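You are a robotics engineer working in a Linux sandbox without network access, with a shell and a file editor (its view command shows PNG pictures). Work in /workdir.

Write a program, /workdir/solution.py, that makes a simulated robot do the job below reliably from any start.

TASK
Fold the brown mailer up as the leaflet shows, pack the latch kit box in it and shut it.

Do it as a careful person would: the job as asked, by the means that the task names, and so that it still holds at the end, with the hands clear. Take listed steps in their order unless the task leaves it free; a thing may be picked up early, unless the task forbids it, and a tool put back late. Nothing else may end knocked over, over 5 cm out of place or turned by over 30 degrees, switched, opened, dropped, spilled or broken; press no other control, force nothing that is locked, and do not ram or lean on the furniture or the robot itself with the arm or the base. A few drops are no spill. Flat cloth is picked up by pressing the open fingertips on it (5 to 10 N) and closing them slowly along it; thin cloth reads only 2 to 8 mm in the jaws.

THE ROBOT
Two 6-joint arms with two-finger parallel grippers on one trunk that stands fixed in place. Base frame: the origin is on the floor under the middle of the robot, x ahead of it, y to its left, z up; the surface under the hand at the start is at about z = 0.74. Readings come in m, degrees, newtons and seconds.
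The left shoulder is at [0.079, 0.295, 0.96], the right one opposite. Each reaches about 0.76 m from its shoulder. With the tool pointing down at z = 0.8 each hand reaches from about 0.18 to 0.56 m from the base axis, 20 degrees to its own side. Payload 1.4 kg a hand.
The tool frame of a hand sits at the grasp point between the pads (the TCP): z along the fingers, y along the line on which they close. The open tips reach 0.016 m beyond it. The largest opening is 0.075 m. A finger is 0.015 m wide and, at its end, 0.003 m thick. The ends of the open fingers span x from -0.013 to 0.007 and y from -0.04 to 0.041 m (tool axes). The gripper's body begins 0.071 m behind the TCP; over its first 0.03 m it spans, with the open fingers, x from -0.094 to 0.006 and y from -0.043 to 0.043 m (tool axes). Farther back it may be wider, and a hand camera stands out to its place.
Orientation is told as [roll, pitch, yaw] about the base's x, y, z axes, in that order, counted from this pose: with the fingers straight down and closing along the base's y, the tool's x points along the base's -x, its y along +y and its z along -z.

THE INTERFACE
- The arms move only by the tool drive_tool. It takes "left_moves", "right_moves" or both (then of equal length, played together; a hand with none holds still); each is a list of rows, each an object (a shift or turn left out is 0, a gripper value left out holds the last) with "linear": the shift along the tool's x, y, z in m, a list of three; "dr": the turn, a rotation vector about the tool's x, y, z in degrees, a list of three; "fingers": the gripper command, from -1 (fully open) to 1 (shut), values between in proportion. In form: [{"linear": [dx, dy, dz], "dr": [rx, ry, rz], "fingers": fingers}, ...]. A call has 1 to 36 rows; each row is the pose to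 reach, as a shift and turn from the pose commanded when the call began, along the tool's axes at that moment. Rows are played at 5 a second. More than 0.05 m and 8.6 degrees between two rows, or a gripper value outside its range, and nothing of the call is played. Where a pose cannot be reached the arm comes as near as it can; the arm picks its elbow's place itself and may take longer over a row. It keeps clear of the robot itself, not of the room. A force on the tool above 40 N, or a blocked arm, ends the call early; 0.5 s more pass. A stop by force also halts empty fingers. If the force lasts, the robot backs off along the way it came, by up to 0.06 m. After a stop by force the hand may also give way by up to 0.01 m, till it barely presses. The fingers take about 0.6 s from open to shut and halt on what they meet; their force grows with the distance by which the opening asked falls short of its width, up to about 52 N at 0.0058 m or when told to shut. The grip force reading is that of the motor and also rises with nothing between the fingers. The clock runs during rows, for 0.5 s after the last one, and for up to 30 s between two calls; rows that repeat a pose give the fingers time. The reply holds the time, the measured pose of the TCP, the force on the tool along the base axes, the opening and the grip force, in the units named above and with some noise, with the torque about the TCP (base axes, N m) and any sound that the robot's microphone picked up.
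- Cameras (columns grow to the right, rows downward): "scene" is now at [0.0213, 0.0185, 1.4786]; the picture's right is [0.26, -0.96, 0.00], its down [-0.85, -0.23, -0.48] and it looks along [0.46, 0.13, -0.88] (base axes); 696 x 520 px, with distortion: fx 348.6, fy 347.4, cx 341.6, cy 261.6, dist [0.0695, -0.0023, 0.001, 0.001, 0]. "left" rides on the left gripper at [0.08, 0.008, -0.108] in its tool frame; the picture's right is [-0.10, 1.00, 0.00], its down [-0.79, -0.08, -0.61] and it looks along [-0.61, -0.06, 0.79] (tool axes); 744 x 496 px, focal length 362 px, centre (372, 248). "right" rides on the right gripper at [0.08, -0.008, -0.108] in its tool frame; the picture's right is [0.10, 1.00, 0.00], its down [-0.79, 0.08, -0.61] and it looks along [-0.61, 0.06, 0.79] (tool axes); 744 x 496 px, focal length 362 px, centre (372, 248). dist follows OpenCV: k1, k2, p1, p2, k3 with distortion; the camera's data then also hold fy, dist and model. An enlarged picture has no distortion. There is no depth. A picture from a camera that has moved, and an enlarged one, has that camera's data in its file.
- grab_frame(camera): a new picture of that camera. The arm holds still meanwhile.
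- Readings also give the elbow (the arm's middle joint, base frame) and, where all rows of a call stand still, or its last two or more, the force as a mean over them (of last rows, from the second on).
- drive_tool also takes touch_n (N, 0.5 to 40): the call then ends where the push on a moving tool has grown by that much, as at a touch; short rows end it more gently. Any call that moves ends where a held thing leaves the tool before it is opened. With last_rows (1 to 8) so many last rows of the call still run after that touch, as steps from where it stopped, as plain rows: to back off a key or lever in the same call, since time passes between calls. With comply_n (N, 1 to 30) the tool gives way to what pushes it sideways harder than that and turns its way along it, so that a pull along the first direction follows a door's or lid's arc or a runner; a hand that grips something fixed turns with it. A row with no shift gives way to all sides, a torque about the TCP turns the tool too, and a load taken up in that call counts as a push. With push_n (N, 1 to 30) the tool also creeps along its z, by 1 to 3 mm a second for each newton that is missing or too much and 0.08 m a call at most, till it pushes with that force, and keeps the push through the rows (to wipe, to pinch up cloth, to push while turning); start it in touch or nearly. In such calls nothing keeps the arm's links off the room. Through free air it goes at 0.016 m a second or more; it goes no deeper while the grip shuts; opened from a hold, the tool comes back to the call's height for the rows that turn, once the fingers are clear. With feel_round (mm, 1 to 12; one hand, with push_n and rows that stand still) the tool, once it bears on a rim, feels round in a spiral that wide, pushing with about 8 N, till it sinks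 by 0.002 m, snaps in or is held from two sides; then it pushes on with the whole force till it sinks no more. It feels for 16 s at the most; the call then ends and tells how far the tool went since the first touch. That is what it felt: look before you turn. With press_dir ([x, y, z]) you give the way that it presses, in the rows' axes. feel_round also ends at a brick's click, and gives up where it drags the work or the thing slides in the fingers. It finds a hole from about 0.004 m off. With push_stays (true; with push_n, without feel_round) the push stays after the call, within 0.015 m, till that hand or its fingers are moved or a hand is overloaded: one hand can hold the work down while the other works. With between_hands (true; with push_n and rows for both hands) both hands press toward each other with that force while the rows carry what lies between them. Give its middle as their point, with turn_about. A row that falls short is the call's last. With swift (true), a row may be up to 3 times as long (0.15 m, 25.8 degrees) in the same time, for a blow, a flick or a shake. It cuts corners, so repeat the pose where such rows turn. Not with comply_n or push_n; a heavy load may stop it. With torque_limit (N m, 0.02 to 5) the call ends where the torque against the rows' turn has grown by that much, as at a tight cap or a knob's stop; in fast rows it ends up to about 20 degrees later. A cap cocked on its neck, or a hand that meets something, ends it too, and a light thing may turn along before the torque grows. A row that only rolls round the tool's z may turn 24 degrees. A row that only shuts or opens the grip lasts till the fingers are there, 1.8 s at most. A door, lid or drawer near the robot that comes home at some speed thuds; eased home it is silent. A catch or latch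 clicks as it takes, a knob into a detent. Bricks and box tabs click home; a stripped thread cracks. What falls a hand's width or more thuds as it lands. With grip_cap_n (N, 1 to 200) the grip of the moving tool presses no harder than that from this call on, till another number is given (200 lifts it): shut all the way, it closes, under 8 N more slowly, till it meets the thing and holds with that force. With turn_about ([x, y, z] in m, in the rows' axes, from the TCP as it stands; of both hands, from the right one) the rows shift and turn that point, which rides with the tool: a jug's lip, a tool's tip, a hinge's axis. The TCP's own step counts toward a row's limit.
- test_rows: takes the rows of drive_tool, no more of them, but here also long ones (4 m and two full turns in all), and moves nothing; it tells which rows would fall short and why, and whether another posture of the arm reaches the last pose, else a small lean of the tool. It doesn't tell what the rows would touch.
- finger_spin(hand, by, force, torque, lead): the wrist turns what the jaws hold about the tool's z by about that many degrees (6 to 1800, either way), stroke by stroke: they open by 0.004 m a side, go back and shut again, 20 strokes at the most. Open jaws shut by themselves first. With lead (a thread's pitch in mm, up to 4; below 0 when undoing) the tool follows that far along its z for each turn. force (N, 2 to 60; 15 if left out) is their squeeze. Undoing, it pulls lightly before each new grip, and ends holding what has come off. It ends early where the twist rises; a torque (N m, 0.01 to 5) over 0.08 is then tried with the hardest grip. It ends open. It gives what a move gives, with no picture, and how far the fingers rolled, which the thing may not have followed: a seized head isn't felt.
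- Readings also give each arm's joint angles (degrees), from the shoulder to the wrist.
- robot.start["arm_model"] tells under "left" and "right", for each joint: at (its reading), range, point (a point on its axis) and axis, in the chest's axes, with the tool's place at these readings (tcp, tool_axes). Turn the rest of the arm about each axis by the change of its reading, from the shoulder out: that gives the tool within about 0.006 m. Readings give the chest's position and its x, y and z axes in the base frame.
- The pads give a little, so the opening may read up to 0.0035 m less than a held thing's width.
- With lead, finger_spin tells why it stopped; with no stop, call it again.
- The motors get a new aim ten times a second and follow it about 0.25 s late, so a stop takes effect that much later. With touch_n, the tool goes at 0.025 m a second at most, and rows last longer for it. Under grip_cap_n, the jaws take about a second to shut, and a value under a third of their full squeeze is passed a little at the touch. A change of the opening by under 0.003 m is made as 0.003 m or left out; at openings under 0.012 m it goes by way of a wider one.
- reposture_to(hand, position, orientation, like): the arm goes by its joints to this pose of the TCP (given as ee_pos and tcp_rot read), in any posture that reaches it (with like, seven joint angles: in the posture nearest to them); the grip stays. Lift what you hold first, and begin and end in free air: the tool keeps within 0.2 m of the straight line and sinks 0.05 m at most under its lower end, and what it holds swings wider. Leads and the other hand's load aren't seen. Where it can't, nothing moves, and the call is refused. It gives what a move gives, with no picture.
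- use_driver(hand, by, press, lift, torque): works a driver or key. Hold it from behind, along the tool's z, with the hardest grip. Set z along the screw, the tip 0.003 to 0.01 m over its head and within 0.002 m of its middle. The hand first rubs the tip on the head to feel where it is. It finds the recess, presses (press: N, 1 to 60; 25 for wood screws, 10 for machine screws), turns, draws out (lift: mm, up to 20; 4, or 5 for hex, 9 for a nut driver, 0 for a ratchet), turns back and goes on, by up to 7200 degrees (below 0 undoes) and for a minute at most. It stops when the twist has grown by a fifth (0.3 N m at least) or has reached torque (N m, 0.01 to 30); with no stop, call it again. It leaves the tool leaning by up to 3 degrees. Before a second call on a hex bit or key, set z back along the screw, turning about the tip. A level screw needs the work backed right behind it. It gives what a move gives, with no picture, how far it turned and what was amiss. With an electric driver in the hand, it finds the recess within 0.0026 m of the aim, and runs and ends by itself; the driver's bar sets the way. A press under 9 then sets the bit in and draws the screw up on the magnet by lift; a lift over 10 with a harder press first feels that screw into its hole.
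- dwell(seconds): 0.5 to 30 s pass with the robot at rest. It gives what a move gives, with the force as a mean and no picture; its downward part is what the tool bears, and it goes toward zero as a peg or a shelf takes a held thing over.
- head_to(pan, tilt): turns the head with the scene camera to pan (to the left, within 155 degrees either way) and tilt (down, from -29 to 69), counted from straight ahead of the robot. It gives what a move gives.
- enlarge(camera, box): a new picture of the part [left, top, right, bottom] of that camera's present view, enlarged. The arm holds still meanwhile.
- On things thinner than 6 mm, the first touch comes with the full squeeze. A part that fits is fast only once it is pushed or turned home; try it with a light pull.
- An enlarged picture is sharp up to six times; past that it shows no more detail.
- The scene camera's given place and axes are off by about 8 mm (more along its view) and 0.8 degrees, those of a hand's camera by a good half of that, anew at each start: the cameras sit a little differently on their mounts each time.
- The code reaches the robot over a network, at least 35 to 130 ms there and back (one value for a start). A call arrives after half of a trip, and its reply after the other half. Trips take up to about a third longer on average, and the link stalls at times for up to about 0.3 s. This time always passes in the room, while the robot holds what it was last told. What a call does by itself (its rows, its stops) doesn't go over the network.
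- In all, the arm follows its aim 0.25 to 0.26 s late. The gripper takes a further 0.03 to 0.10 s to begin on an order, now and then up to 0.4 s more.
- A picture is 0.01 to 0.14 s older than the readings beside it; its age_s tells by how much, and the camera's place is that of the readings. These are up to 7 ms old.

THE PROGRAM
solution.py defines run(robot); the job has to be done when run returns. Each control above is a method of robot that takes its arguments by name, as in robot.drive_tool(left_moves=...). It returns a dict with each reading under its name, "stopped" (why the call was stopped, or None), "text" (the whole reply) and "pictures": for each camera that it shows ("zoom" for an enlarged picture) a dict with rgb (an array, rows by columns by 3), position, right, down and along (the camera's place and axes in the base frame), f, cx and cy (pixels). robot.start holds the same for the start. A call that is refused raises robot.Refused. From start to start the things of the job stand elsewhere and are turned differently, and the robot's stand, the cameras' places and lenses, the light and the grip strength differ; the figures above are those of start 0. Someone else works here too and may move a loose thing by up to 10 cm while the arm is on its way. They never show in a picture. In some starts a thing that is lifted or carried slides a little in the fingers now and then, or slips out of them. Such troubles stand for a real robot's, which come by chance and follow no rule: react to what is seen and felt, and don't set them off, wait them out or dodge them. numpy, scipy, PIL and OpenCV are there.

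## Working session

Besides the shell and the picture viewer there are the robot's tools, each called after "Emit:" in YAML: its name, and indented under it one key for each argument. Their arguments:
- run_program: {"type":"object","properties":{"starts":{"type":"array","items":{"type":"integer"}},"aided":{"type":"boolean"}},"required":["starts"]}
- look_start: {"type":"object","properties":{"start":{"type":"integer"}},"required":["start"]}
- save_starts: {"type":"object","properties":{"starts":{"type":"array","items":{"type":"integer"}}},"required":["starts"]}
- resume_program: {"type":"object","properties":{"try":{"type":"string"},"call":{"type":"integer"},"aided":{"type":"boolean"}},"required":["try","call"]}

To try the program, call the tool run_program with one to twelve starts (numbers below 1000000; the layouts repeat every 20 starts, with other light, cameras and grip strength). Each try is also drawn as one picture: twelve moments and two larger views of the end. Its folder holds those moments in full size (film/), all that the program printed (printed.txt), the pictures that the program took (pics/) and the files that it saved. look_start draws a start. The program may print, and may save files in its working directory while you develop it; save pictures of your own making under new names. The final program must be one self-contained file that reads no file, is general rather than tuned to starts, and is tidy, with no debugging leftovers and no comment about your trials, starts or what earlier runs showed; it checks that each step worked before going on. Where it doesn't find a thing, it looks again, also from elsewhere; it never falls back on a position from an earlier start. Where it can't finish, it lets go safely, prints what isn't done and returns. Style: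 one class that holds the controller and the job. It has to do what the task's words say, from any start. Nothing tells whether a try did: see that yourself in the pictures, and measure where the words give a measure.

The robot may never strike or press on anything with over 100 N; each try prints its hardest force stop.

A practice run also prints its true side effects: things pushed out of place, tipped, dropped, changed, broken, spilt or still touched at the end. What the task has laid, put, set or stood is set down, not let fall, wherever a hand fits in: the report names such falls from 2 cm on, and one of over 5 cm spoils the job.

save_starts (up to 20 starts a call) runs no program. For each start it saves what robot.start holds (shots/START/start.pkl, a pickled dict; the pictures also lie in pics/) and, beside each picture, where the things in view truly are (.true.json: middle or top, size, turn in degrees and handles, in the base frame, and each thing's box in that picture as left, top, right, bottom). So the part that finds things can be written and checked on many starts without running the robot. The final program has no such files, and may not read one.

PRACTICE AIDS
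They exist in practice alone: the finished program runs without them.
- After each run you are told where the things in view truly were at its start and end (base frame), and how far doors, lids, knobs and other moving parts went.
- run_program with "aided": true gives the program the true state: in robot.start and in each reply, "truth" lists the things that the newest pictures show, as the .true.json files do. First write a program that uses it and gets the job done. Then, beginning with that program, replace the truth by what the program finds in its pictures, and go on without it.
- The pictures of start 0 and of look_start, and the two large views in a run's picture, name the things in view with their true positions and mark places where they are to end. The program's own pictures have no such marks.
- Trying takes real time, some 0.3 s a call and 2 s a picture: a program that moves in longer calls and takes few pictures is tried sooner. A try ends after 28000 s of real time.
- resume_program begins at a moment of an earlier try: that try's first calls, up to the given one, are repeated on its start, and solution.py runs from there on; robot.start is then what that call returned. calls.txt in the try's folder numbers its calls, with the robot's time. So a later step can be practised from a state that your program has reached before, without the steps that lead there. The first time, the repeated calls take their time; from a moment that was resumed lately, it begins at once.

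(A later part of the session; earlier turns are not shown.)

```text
truly, parts that move: brown mailer right inner wall turns from 90 (shut) to 0 (open) degrees: 0 at the start, -0.1 to 110 on the way, 90.1 at the end; brown mailer right wall top turns from 90 (shut) to 0 (open) degrees: 0 at the start, -0.9 to 98.2 on the way, 89.2 at the end; brown mailer front wall turns from 90 (shut) to 0 (open) degrees: 0 at the start, 0 to 142.5 on the way, 89.4 at the end; brown mailer right outer wall turns from 90 (shut) to 0 (open) degrees: -0 at the start, -0 to 90.4 on the way, 89.6 at the end; brown mailer left front ear turns from 90 (shut) to 0 (open) degrees: -0 at the start, -16.9 to 142.8 on the way, 89.5 at the end; brown mailer right front ear turns from 90 (shut) to 0 (open) degrees: -0 at the start, -16.9 to 142.3 on the way, 89.5 at the end; brown mailer right back ear turns from 90 (shut) to 0 (open) degrees: 0 at the start, -5.6 to 146.4 on the way, 89.5 at the end; brown mailer left outer wall turns from 90 (shut) to 0 (open) degrees: -0 at the start, -0.2 to 90.7 on the way, 89.6 at the end
An attempt to raise the front wall was cut short: the front wall's edge kept slipping off the pad
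The mailer is folded, packed and shut.

start 54: the program ran to its end; ended at 1189 s after 610 calls; force stops 0; side effects: none; picture: runs/092_start54/film.png
truly, at the start (base frame, m): brown mailer middle [0.351, 0.176, 0.741], turned -109.0 degrees; latch kit box middle [0.418, -0.141, 0.754], turned 0.0 degrees; brown mailer inside top [0.354, 0.175, 0.743], turned -109.0 degrees; brown mailer right inner wall middle [0.286, -0.007, 0.741], turned to 0.0 degrees (shut 90.0, open 0.0); brown mailer right wall top middle [0.298, 0.025, 0.741], turned to 0.0 degrees (shut 90.0, open 0.0); brown mailer right outer wall middle [0.309, 0.058, 0.741], turned to -0.0 degrees (shut 90.0, open 0.0); brown mailer right front ear middle [0.228, 0.096, 0.741], turned to -0.0 degrees (shut 90.0, open 0.0); brown mailer right back ear middle [0.396, 0.037, 0.741], turned to 0.0 degrees (shut 90.0, open 0.0); brown mailer left outer wall middle [0.392, 0.294, 0.741], turned to -0.0 degrees (shut 90.0, open 0.0); brown mailer left front ear middle [0.305, 0.315, 0.741], turned to -0.0 degrees (shut 90.0, open 0.0); brown mailer front wall middle [0.265, 0.206, 0.741], turned to 0.0 degrees (shut 90.0, open 0.0); brown mailer left wall top middle [0.403, 0.327, 0.741], turned to 0.0 degrees (shut 90.0, open 0.0); brown mailer left back ear middle [0.473, 0.256, 0.741], turned to 0.0 degrees (shut 90.0, open 0.0); brown mailer left inner wall middle [0.415, 0.359, 0.741], turned to 0.0 degrees (shut 90.0, open 0.0); brown mailer back wall middle [0.436, 0.146, 0.741], turned to -0.0 degrees (shut 90.0, open 0.0); brown mailer right lid wing middle [0.486, 0.017, 0.741], turned to 0.0 degrees (shut 90.0, open 0.0)
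truly, at the end (base frame, m): brown mailer middle [0.257, -0.447, 0.741], turned 170.0 degrees; latch kit box middle [0.273, -0.418, 0.757], turned -8.0 degrees; brown mailer inside top [0.256, -0.451, 0.743], turned 170.0 degrees; brown mailer tuck flap middle [0.252, -0.48, 0.923], turned to 82.8 degrees (shut 90.0, open 0.0); brown mailer lid middle [0.247, -0.507, 0.862], turned to -0.1 degrees (shut 90.0, open 0.0); brown mailer right lid wing middle [0.164, -0.47, 0.863], turned to 74.5 degrees (shut 90.0, open 0.0); brown mailer left lid wing middle [0.334, -0.498, 0.863], turned to 85.3 degrees (shut 90.0, open 0.0); brown mailer right wall top middle [0.168, -0.432, 0.804], turned to 91.5 degrees (shut 90.0, open 0.0); brown mailer left wall top middle [0.346, -0.463, 0.805], turned to 87.9 degrees (shut 90.0, open 0.0); brown mailer back wall middle [0.247, -0.506, 0.773], turned to 89.3 degrees (shut 90.0, open 0.0); brown mailer right inner wall middle [0.172, -0.433, 0.773], turned to 87.8 degrees (shut 90.0, open 0.0); brown mailer front wall middle [0.267, -0.389, 0.773], turned to 89.8 degrees (shut 90.0, open 0.0); brown mailer right outer wall middle [0.165, -0.432, 0.773], turned to 89.6 degrees (shut 90.0, open 0.0); brown mailer right back ear middle [0.163, -0.465, 0.772], turned to 89.5 degrees (shut 90.0, open 0.0); brown mailer left inner wall middle [0.342, -0.462, 0.774], turned to 91.4 degrees (shut 90.0, open 0.0); brown mailer left outer wall middle [0.349, -0.463, 0.773], turned to 89.6 degrees (shut 90.0, open 0.0)
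truly, parts that move: brown mailer right inner wall turns from 90 (shut) to 0 (open) degrees: 0 at the start, -0.1 to 110.7 on the way, 87.8 at the end; brown mailer right wall top turns from 90 (shut) to 0 (open) degrees: 0 at the start, -1 to 98 on the way, 91.5 at the end; brown mailer right outer wall turns from 90 (shut) to 0 (open) degrees: -0 at the start, -0.1 to 90.4 on the way, 89.6 at the end; brown mailer right front ear turns from 90 (shut) to 0 (open) degrees: -0 at the start, -18.3 to 142.3 on the way, 89.5 at the end; brown mailer right back ear turns from 90 (shut) to 0 (open) degrees: 0 at the start, -6.8 to 149.6 on the way, 89.5 at the end; brown mailer left outer wall turns from 90 (shut) to 0 (open) degrees: -0 at the start, -0.7 to 90.6 on the way, 89.6 at the end; brown mailer left front ear turns from 90 (shut) to 0 (open) degrees: -0 at the start, -18.3 to 147.8 on the way, 89.5 at the end; brown mailer front wall turns from 90 (shut) to 0 (open) degrees: 0 at the start, 0 to 143 on the way, 89.8 at the end
An attempt to shut the lid was cut short: the card does not give way
An attempt to shut the lid was cut short: the card does not give way
An attempt to shut the lid was cut short: the card does not give way
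An attempt to shut the lid was cut short: the card does not give way
An attempt to shut the lid was cut short: the card does not give way
An attempt to shut the lid was cut short: a pose was out of reach
Stopped: the mailer was lost from sight. Not done: shut the lid.

start 55: the program ran to its end; ended at 998 s after 493 calls; force stops 0; side effects: none; picture: runs/092_start55/film.png
truly, at the start (base frame, m): brown mailer middle [0.348, 0.159, 0.741], turned -112.0 degrees; latch kit box middle [0.458, -0.194, 0.754], turned 18.0 degrees; brown mailer inside top [0.352, 0.157, 0.743], turned -112.0 degrees; brown mailer front wall middle [0.265, 0.193, 0.741], turned to 0.0 degrees (shut 90.0, open 0.0); brown mailer left outer wall middle [0.396, 0.274, 0.741], turned to -0.0 degrees (shut 90.0, open 0.0); brown mailer back wall middle [0.432, 0.124, 0.741], turned to -0.0 degrees (shut 90.0, open 0.0); brown mailer left front ear middle [0.31, 0.3, 0.741], turned to -0.0 degrees (shut 90.0, open 0.0); brown mailer left wall top middle [0.409, 0.307, 0.741], turned to 0.0 degrees (shut 90.0, open 0.0); brown mailer left back ear middle [0.475, 0.233, 0.741], turned to 0.0 degrees (shut 90.0, open 0.0); brown mailer right outer wall middle [0.301, 0.043, 0.741], turned to -0.0 degrees (shut 90.0, open 0.0); brown mailer right front ear middle [0.222, 0.085, 0.741], turned to -0.0 degrees (shut 90.0, open 0.0); brown mailer left inner wall middle [0.422, 0.338, 0.741], turned to 0.0 degrees (shut 90.0, open 0.0); brown mailer right back ear middle [0.387, 0.017, 0.741], turned to 0.0 degrees (shut 90.0, open 0.0); brown mailer right wall top middle [0.288, 0.011, 0.741], turned to 0.0 degrees (shut 90.0, open 0.0); brown mailer lid middle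 [0.514, 0.091, 0.741], turned to -0.0 degrees (shut 90.0, open 0.0); brown mailer left lid wing middle [0.555, 0.188, 0.741], turned to 0.0 degrees (shut 90.0, open 0.0)
truly, at the end (base frame, m): brown mailer middle [0.416, 0.003, 0.741], turned -90.0 degrees; brown mailer inside top [0.42, 0.003, 0.743], turned -90.0 degrees; brown mailer right wall top middle [0.416, -0.088, 0.805], turned to 89.7 degrees (shut 90.0, open 0.0); brown mailer right front ear middle [0.383, -0.087, 0.772], turned to 89.5 degrees (shut 90.0, open 0.0); brown mailer left wall top middle [0.417, 0.093, 0.805], turned to 88.0 degrees (shut 90.0, open 0.0); brown mailer right outer wall middle [0.416, -0.091, 0.773], turned to 89.6 degrees (shut 90.0, open 0.0); brown mailer left front ear middle [0.384, 0.093, 0.772], turned to 89.5 degrees (shut 90.0, open 0.0); ice chest middle [0.467, -0.78, 0.828], turned -90.0 degrees; brown mailer right inner wall middle [0.416, -0.084, 0.774], turned to 89.6 degrees (shut 90.0, open 0.0); brown mailer right lid wing middle [0.417, -0.079, 0.779], turned to 90.1 degrees (shut 90.0, open 0.0); brown mailer left outer wall middle [0.417, 0.096, 0.773], turned to 89.6 degrees (shut 90.0, open 0.0); brown mailer left inner wall middle [0.417, 0.089, 0.774], turned to 91.3 degrees (shut 90.0, open 0.0); brown mailer right back ear middle [0.448, -0.088, 0.771], turned to 89.5 degrees (shut 90.0, open 0.0); brown mailer left lid wing middle [0.417, 0.085, 0.779], turned to 89.1 degrees (shut 90.0, open 0.0)
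truly, parts that move: brown mailer front wall turns from 90 (shut) to 0 (open) degrees: 0 at the start, 0 to 142.4 on the way, 89.3 at the end; brown mailer left outer wall turns from 90 (shut) to 0 (open) degrees: -0 at the start, -0.3 to 90.7 on the way, 89.6 at the end; brown mailer back wall turns from 90 (shut) to 0 (open) degrees: -0 at the start, -0.4 to 110 on the way, 91 at the end; brown mailer left front ear turns from 90 (shut) to 0 (open) degrees: -0 at the start, -16.6 to 146.8 on the way, 89.5 at the end; brown mailer left wall top turns from 90 (shut) to 0 (open) degrees: 0 at the start, 0 to 95.9 on the way, 88 at the end; brown mailer left back ear turns from 90 (shut) to 0 (open) degrees: 0 at the start, -5.6 to 138.3 on the way, 89.5 at the end; brown mailer right outer wall turns from 90 (shut) to 0 (open) degrees: -0 at the start, -0 to 90.4 on the way, 89.6 at the end; brown mailer right front ear turns from 90 (shut) to 0 (open) degrees: -0 at the start, -16.6 to 142.2 on the way, 89.5 at the end
The mailer is folded, packed and shut.

start 56: the program ran to its end; ended at 902 s after 464 calls; force stops 0; side effects: none; picture: runs/092_start56/film.png
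truly, at the start (base frame, m): brown mailer middle [0.41, 0.073, 0.741], turned -113.0 degrees; latch kit box middle [0.458, -0.151, 0.754], turned 152.0 degrees; brown mailer inside top [0.414, 0.072, 0.743], turned -113.0 degrees; brown mailer front wall middle [0.327, 0.109, 0.741], turned to 0.0 degrees (shut 90.0, open 0.0); brown mailer right front ear middle [0.282, 0.002, 0.741], turned to -0.0 degrees (shut 90.0, open 0.0); brown mailer left front ear middle [0.374, 0.215, 0.741], turned to -0.0 degrees (shut 90.0, open 0.0); brown mailer right outer wall middle [0.361, -0.042, 0.741], turned to -0.0 degrees (shut 90.0, open 0.0); brown mailer left outer wall middle [0.46, 0.188, 0.741], turned to -0.0 degrees (shut 90.0, open 0.0); brown mailer right wall top middle [0.347, -0.074, 0.741], turned to 0.0 degrees (shut 90.0, open 0.0); brown mailer left wall top middle [0.473, 0.22, 0.741], turned to 0.0 degrees (shut 90.0, open 0.0); brown mailer back wall middle [0.493, 0.037, 0.741], turned to -0.0 degrees (shut 90.0, open 0.0); brown mailer right inner wall middle [0.333, -0.105, 0.741], turned to 0.0 degrees (shut 90.0, open 0.0); brown mailer left inner wall middle [0.487, 0.252, 0.741], turned to 0.0 degrees (shut 90.0, open 0.0); brown mailer right back ear middle [0.446, -0.069, 0.741], turned to 0.0 degrees (shut 90.0, open 0.0); brown mailer left back ear middle [0.538, 0.145, 0.741], turned to 0.0 degrees (shut 90.0, open 0.0); brown mailer lid middle [0.575, 0.002, 0.741], turned to -0.0 degrees (shut 90.0, open 0.0)
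truly, at the end (base frame, m): brown mailer middle [0.4, 0.007, 0.741], turned -91.0 degrees; latch kit box middle [0.404, 0.008, 0.757], turned -91.0 degrees; brown mailer inside top [0.404, 0.007, 0.743], turned -91.0 degrees; brown mailer right wall top middle [0.398, -0.083, 0.805], turned to 89.1 degrees (shut 90.0, open 0.0); brown mailer left wall top middle [0.402, 0.097, 0.805], turned to 88.7 degrees (shut 90.0, open 0.0); brown mailer left front ear middle [0.369, 0.098, 0.772], turned to 89.5 degrees (shut 90.0, open 0.0); brown mailer right front ear middle [0.365, -0.082, 0.772], turned to 89.5 degrees (shut 90.0, open 0.0); brown mailer right outer wall middle [0.398, -0.087, 0.773], turned to 89.6 degrees (shut 90.0, open 0.0); brown mailer left outer wall middle [0.403, 0.1, 0.773], turned to 89.6 degrees (shut 90.0, open 0.0); brown mailer right inner wall middle [0.398, -0.079, 0.774], turned to 90.2 degrees (shut 90.0, open 0.0); brown mailer left inner wall middle [0.402, 0.093, 0.774], turned to 90.6 degrees (shut 90.0, open 0.0); brown mailer left lid wing middle [0.403, 0.089, 0.779], turned to 89.1 degrees (shut 90.0, open 0.0); brown mailer right lid wing middle [0.399, -0.074, 0.779], turned to 91.3 degrees (shut 90.0, open 0.0); brown mailer right back ear middle [0.43, -0.084, 0.771], turned to 89.5 degrees (shut 90.0, open 0.0); brown mailer left back ear middle [0.435, 0.096, 0.771], turned to 89.5 degrees (shut 90.0, open 0.0)
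truly, parts that move: brown mailer front wall turns from 90 (shut) to 0 (open) degrees: 0 at the start, 0 to 143.3 on the way, 89.4 at the end; brown mailer right front ear turns from 90 (shut) to 0 (open) degrees: -0 at the start, -19.1 to 142.9 on the way, 89.5 at the end; brown mailer left front ear turns from 90 (shut) to 0 (open) degrees: -0 at the start, -19.1 to 147.9 on the way, 89.5 at the end; brown mailer right outer wall turns from 90 (shut) to 0 (open) degrees: -0 at the start, -0 to 90.4 on the way, 89.6 at the end; brown mailer left outer wall turns from 90 (shut) to 0 (open) degrees: -0 at the start, -0.7 to 90.5 on the way, 89.6 at the end; brown mailer right wall top turns from 90 (shut) to 0 (open) degrees: 0 at the start, -1 to 98.3 on the way, 89.1 at the end; brown mailer left wall top turns from 90 (shut) to 0 (open) degrees: 0 at the start, 0 to 90.6 on the way, 88.7 at the end; brown mailer back wall turns from 90 (shut) to 0 (open) degrees: -0 at the start, -0.1 to 109.5 on the way, 90.8 at the end
The mailer is folded, packed and shut.

start 57: the program ran to its end; ended at 960 s after 484 calls; force stops 1, the hardest at 40 N; side effects: none; picture: runs/092_start57/film.png
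truly, at the start (base frame, m): brown mailer middle [0.34, 0.262, 0.741], turned -97.0 degrees; latch kit box middle [0.335, -0.055, 0.754], turned -1.0 degrees; brown mailer inside top [0.344, 0.261, 0.743], turned -97.0 degrees; brown mailer right inner wall middle [0.315, 0.069, 0.741], turned to 0.0 degrees (shut 90.0, open 0.0); brown mailer right wall top middle [0.319, 0.103, 0.741], turned to 0.0 degrees (shut 90.0, open 0.0); brown mailer right outer wall middle [0.324, 0.138, 0.741], turned to -0.0 degrees (shut 90.0, open 0.0); brown mailer right front ear middle [0.237, 0.158, 0.741], turned to -0.0 degrees (shut 90.0, open 0.0); brown mailer front wall middle [0.251, 0.273, 0.741], turned to 0.0 degrees (shut 90.0, open 0.0); brown mailer right back ear middle [0.413, 0.135, 0.741], turned to 0.0 degrees (shut 90.0, open 0.0); brown mailer left front ear middle [0.267, 0.388, 0.741], turned to -0.0 degrees (shut 90.0, open 0.0); brown mailer left outer wall middle [0.356, 0.386, 0.741], turned to -0.0 degrees (shut 90.0, open 0.0); brown mailer back wall middle [0.43, 0.25, 0.741], turned to -0.0 degrees (shut 90.0, open 0.0); brown mailer left wall top middle [0.361, 0.42, 0.741], turned to 0.0 degrees (shut 90.0, open 0.0); brown mailer left back ear middle [0.443, 0.365, 0.741], turned to 0.0 degrees (shut 90.0, open 0.0); brown mailer left inner wall middle [0.365, 0.454, 0.741], turned to 0.0 degrees (shut 90.0, open 0.0); brown mailer right lid wing middle [0.505, 0.134, 0.741], turned to 0.0 degrees (shut 90.0, open 0.0)
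truly, at the end (base frame, m): brown mailer middle [0.417, 0.002, 0.741], turned -91.0 degrees; brown mailer inside top [0.421, 0.002, 0.743], turned -91.0 degrees; ice chest middle [0.467, -0.73, 0.828], turned -90.0 degrees; brown mailer right wall top middle [0.415, -0.088, 0.805], turned to 87.5 degrees (shut 90.0, open 0.0); brown mailer right front ear middle [0.382, -0.088, 0.772], turned to 89.5 degrees (shut 90.0, open 0.0); brown mailer left wall top middle [0.419, 0.092, 0.805], turned to 88.9 degrees (shut 90.0, open 0.0); brown mailer left front ear middle [0.386, 0.093, 0.772], turned to 89.5 degrees (shut 90.0, open 0.0); brown mailer right outer wall middle [0.415, -0.092, 0.773], turned to 89.6 degrees (shut 90.0, open 0.0); brown mailer left outer wall middle [0.419, 0.095, 0.773], turned to 89.6 degrees (shut 90.0, open 0.0); brown mailer right inner wall middle [0.416, -0.084, 0.774], turned to 91.8 degrees (shut 90.0, open 0.0); brown mailer right lid wing middle [0.416, -0.08, 0.779], turned to 89.7 degrees (shut 90.0, open 0.0); brown mailer left inner wall middle [0.419, 0.088, 0.774], turned to 90.5 degrees (shut 90.0, open 0.0); brown mailer left lid wing middle [0.419, 0.084, 0.779], turned to 89.1 degrees (shut 90.0, open 0.0); brown mailer right back ear middle [0.448, -0.089, 0.771], turned to 89.5 degrees (shut 90.0, open 0.0)
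truly, parts that move: brown mailer right inner wall turns from 90 (shut) to 0 (open) degrees: 0 at the start, 0 to 110.9 on the way, 91.8 at the end; brown mailer right wall top turns from 90 (shut) to 0 (open) degrees: 0 at the start, -1 to 98.2 on the way, 87.5 at the end; brown mailer right outer wall turns from 90 (shut) to 0 (open) degrees: -0 at the start, -0 to 90.4 on the way, 89.6 at the end; brown mailer right front ear turns from 90 (shut) to 0 (open) degrees: -0 at the start, -16.9 to 142.7 on the way, 89.5 at the end; brown mailer front wall turns from 90 (shut) to 0 (open) degrees: 0 at the start, 0 to 142.5 on the way, 89.2 at the end; brown mailer right back ear turns from 90 (shut) to 0 (open) degrees: 0 at the start, -5.3 to 144.6 on the way, 89.5 at the end; brown mailer left front ear turns from 90 (shut) to 0 (open) degrees: -0 at the start, -16.9 to 144.5 on the way, 89.5 at the end; brown mailer left outer wall turns from 90 (shut) to 0 (open) degrees: -0 at the start, -0.5 to 90.7 on the way, 89.6 at the end
An attempt to raise the front wall was cut short: stopped in row 10 (right hand): the force on the tool passed its limit at 40 N (the readings are from after the stop); the commanded pose is now the measured one
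The mailer is folded, packed and shut.

start 58: the program ran to its end; ended at 952 s after 466 calls; force stops 0; side effects: none; picture: runs/092_start58/film.png
truly, at the start (base frame, m): brown mailer middle [0.341, 0.206, 0.741], turned -84.0 degrees; latch kit box middle [0.469, -0.128, 0.754], turned 17.0 degrees; brown mailer inside top [0.345, 0.207, 0.743], turned -84.0 degrees; brown mailer right front ear middle [0.265, 0.082, 0.741], turned to -0.0 degrees (shut 90.0, open 0.0); brown mailer right inner wall middle [0.361, 0.013, 0.741], turned to 0.0 degrees (shut 90.0, open 0.0); brown mailer right wall top middle [0.358, 0.047, 0.741], turned to 0.0 degrees (shut 90.0, open 0.0); brown mailer right outer wall middle [0.354, 0.082, 0.741], turned to -0.0 degrees (shut 90.0, open 0.0); brown mailer left front ear middle [0.241, 0.313, 0.741], turned to -0.0 degrees (shut 90.0, open 0.0); brown mailer right back ear middle [0.442, 0.1, 0.741], turned to 0.0 degrees (shut 90.0, open 0.0); brown mailer front wall middle [0.252, 0.197, 0.741], turned to 0.0 degrees (shut 90.0, open 0.0); brown mailer left outer wall middle [0.329, 0.331, 0.741], turned to -0.0 degrees (shut 90.0, open 0.0); brown mailer left wall top middle [0.325, 0.365, 0.741], turned to 0.0 degrees (shut 90.0, open 0.0); brown mailer left inner wall middle [0.322, 0.4, 0.741], turned to 0.0 degrees (shut 90.0, open 0.0); brown mailer left back ear middle [0.418, 0.331, 0.741], turned to 0.0 degrees (shut 90.0, open 0.0); brown mailer back wall middle [0.432, 0.216, 0.741], turned to -0.0 degrees (shut 90.0, open 0.0); brown mailer right lid wing middle [0.531, 0.12, 0.741], turned to 0.0 degrees (shut 90.0, open 0.0)
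truly, at the end (base frame, m): brown mailer middle [0.424, 0.003, 0.741], turned -90.0 degrees; brown mailer inside top [0.428, 0.003, 0.743], turned -90.0 degrees; ice chest middle [0.467, -0.73, 0.828], turned -90.0 degrees; brown mailer left wall top middle [0.423, 0.093, 0.805], turned to 89.4 degrees (shut 90.0, open 0.0); brown mailer left front ear middle [0.39, 0.093, 0.772], turned to 89.5 degrees (shut 90.0, open 0.0); brown mailer right wall top middle [0.424, -0.087, 0.805], turned to 90.2 degrees (shut 90.0, open 0.0); brown mailer right front ear middle [0.391, -0.087, 0.772], turned to 89.5 degrees (shut 90.0, open 0.0); brown mailer left outer wall middle [0.423, 0.097, 0.773], turned to 89.6 degrees (shut 90.0, open 0.0); brown mailer right outer wall middle [0.424, -0.091, 0.773], turned to 89.6 degrees (shut 90.0, open 0.0); brown mailer left inner wall middle [0.423, 0.089, 0.774], turned to 90.0 degrees (shut 90.0, open 0.0); brown mailer left lid wing middle [0.424, 0.084, 0.779], turned to 92.9 degrees (shut 90.0, open 0.0); brown mailer right inner wall middle [0.424, -0.083, 0.773], turned to 89.1 degrees (shut 90.0, open 0.0); brown mailer right lid wing middle [0.425, -0.079, 0.779], turned to 89.1 degrees (shut 90.0, open 0.0)
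truly, parts that move: brown mailer right front ear turns from 90 (shut) to 0 (open) degrees: -0 at the start, -17 to 141.7 on the way, 89.5 at the end; brown mailer right inner wall turns from 90 (shut) to 0 (open) degrees: 0 at the start, 0 to 102.4 on the way, 89.1 at the end; brown mailer right wall top turns from 90 (shut) to 0 (open) degrees: 0 at the start, -0.9 to 98.3 on the way, 90.2 at the end; brown mailer right outer wall turns from 90 (shut) to 0 (open) degrees: -0 at the start, -0 to 90.4 on the way, 89.6 at the end; brown mailer left front ear turns from 90 (shut) to 0 (open) degrees: -0 at the start, -17 to 144 on the way, 89.5 at the end; brown mailer right back ear turns from 90 (shut) to 0 (open) degrees: 0 at the start, -4.5 to 146.9 on the way, 89.5 at the end; brown mailer front wall turns from 90 (shut) to 0 (open) degrees: 0 at the start, 0 to 142.5 on the way, 89.4 at the end; brown mailer left outer wall turns from 90 (shut) to 0 (open) degrees: -0 at the start, -0.3 to 90.6 on the way, 89.6 at the end
The mailer is folded, packed and shut.

start 59: the program ran to its end; ended at 1107 s after 558 calls; force stops 0; side effects: none; picture: runs/092_start59/film.png
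truly, at the start (base frame, m): brown mailer middle [0.359, 0.238, 0.741], turned -71.0 degrees; latch kit box middle [0.369, -0.063, 0.754], turned 115.0 degrees; brown mailer inside top [0.363, 0.24, 0.743], turned -71.0 degrees; brown mailer left wall top middle [0.308, 0.39, 0.741], turned to 0.0 degrees (shut 90.0, open 0.0); brown mailer left outer wall middle [0.319, 0.357, 0.741], turned to -0.0 degrees (shut 90.0, open 0.0); brown mailer left inner wall middle [0.297, 0.422, 0.741], turned to 0.0 degrees (shut 90.0, open 0.0); brown mailer left back ear middle [0.406, 0.377, 0.741], turned to 0.0 degrees (shut 90.0, open 0.0); brown mailer left front ear middle [0.237, 0.32, 0.741], turned to -0.0 degrees (shut 90.0, open 0.0); brown mailer left lid wing middle [0.496, 0.396, 0.741], turned to 0.0 degrees (shut 90.0, open 0.0); brown mailer back wall middle [0.445, 0.268, 0.741], turned to -0.0 degrees (shut 90.0, open 0.0); brown mailer front wall middle [0.274, 0.21, 0.741], turned to 0.0 degrees (shut 90.0, open 0.0); brown mailer lid middle [0.529, 0.296, 0.741], turned to -0.0 degrees (shut 90.0, open 0.0); brown mailer right back ear middle [0.481, 0.157, 0.741], turned to 0.0 degrees (shut 90.0, open 0.0); brown mailer right outer wall middle [0.399, 0.12, 0.741], turned to -0.0 degrees (shut 90.0, open 0.0); ice chest middle [0.467, -0.68, 0.828], turned -90.0 degrees; brown mailer tuck flap middle [0.61, 0.323, 0.741], turned to -0.0 degrees (shut 90.0, open 0.0)
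truly, at the end (base frame, m): brown mailer middle [0.375, -0.132, 0.741], turned -112.0 degrees; latch kit box middle [0.354, -0.156, 0.757], turned 69.0 degrees; brown mailer inside top [0.379, -0.133, 0.743], turned -112.0 degrees; brown mailer right lid wing middle [0.37, -0.225, 0.859], turned to 73.9 degrees (shut 90.0, open 0.0); brown mailer right wall top middle [0.342, -0.216, 0.804], turned to 94.9 degrees (shut 90.0, open 0.0); brown mailer right outer wall middle [0.341, -0.219, 0.773], turned to 89.6 degrees (shut 90.0, open 0.0); brown mailer right back ear middle [0.373, -0.228, 0.772], turned to 89.5 degrees (shut 90.0, open 0.0); brown mailer right inner wall middle [0.343, -0.213, 0.773], turned to 85.4 degrees (shut 90.0, open 0.0); brown mailer tuck flap middle [0.39, -0.138, 0.914], turned to 90.0 degrees (shut 90.0, open 0.0); ice chest middle [0.467, -0.68, 0.828], turned -90.0 degrees; brown mailer lid middle [0.423, -0.151, 0.861], turned to 8.0 degrees (shut 90.0, open 0.0); brown mailer back wall middle [0.43, -0.154, 0.773], turned to 89.9 degrees (shut 90.0, open 0.0); brown mailer front wall middle [0.32, -0.11, 0.773], turned to 89.7 degrees (shut 90.0, open 0.0); brown mailer left lid wing middle [0.431, -0.067, 0.859], turned to 93.1 degrees (shut 90.0, open 0.0)
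truly, parts that move: brown mailer left wall top turns from 90 (shut) to 0 (open) degrees: 0 at the start, 0 to 93.6 on the way, 88.8 at the end; brown mailer left outer wall turns from 90 (shut) to 0 (open) degrees: -0 at the start, -0.5 to 90.6 on the way, 89.6 at the end; brown mailer left inner wall turns from 90 (shut) to 0 (open) degrees: 0 at the start, -0.1 to 110.6 on the way, 90.5 at the end; brown mailer left back ear turns from 90 (shut) to 0 (open) degrees: 0 at the start, -5.1 to 141.2 on the way, 89.5 at the end; brown mailer left front ear turns from 90 (shut) to 0 (open) degrees: -0 at the start, -17.5 to 145.4 on the way, 89.5 at the end; brown mailer left lid wing turns from 90 (shut) to 0 (open) degrees: 0 at the start, 0 to 156.3 on the way, 93.1 at the end; brown mailer back wall turns from 90 (shut) to 0 (open) degrees: -0 at the start, -0.1 to 120.4 on the way, 89.9 at the end; brown mailer front wall turns from 90 (shut) to 0 (open) degrees: 0 at the start, 0 to 142.7 on the way, 89.7 at the end
An attempt to shut the lid was cut short: the card does not give way
An attempt to shut the lid was cut short: the card does not give way
An attempt to shut the lid was cut short: the card does not give way
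Stopped: the mailer was lost from sight. Not done: shut the lid.
```

```bash
cd /workdir && wc -l src/* solution.py
```

```text
   493 src/00_base.py
    33 src/05_kit.py
   236 src/06_model.py
    36 src/07_moves.py
   331 src/20_control.py
   122 src/30_prepare.py
   307 src/40_fold.py
   103 src/50_shut.py
    84 src/60_job.py
   100 src/90_dev.py
  1712 solution.py
  3557 total
Batches run in PARALLEL (>=4). ~1.8k tokens per start in reply. sum.py RUN [regex]. Out of reach in last row resets the command.
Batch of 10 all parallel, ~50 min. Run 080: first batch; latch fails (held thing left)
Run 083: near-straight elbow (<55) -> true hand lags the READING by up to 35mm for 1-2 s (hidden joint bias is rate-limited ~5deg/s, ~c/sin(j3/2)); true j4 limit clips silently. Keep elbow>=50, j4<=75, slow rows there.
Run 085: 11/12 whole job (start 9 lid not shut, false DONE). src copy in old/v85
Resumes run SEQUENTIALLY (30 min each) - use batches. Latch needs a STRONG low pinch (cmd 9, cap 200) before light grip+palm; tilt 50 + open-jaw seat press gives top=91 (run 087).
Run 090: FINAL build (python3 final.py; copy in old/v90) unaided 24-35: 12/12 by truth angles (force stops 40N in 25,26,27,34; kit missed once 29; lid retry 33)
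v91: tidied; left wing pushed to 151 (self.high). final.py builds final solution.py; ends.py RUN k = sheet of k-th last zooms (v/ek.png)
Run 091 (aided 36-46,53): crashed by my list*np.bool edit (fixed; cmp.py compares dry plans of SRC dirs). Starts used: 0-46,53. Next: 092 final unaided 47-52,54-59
```

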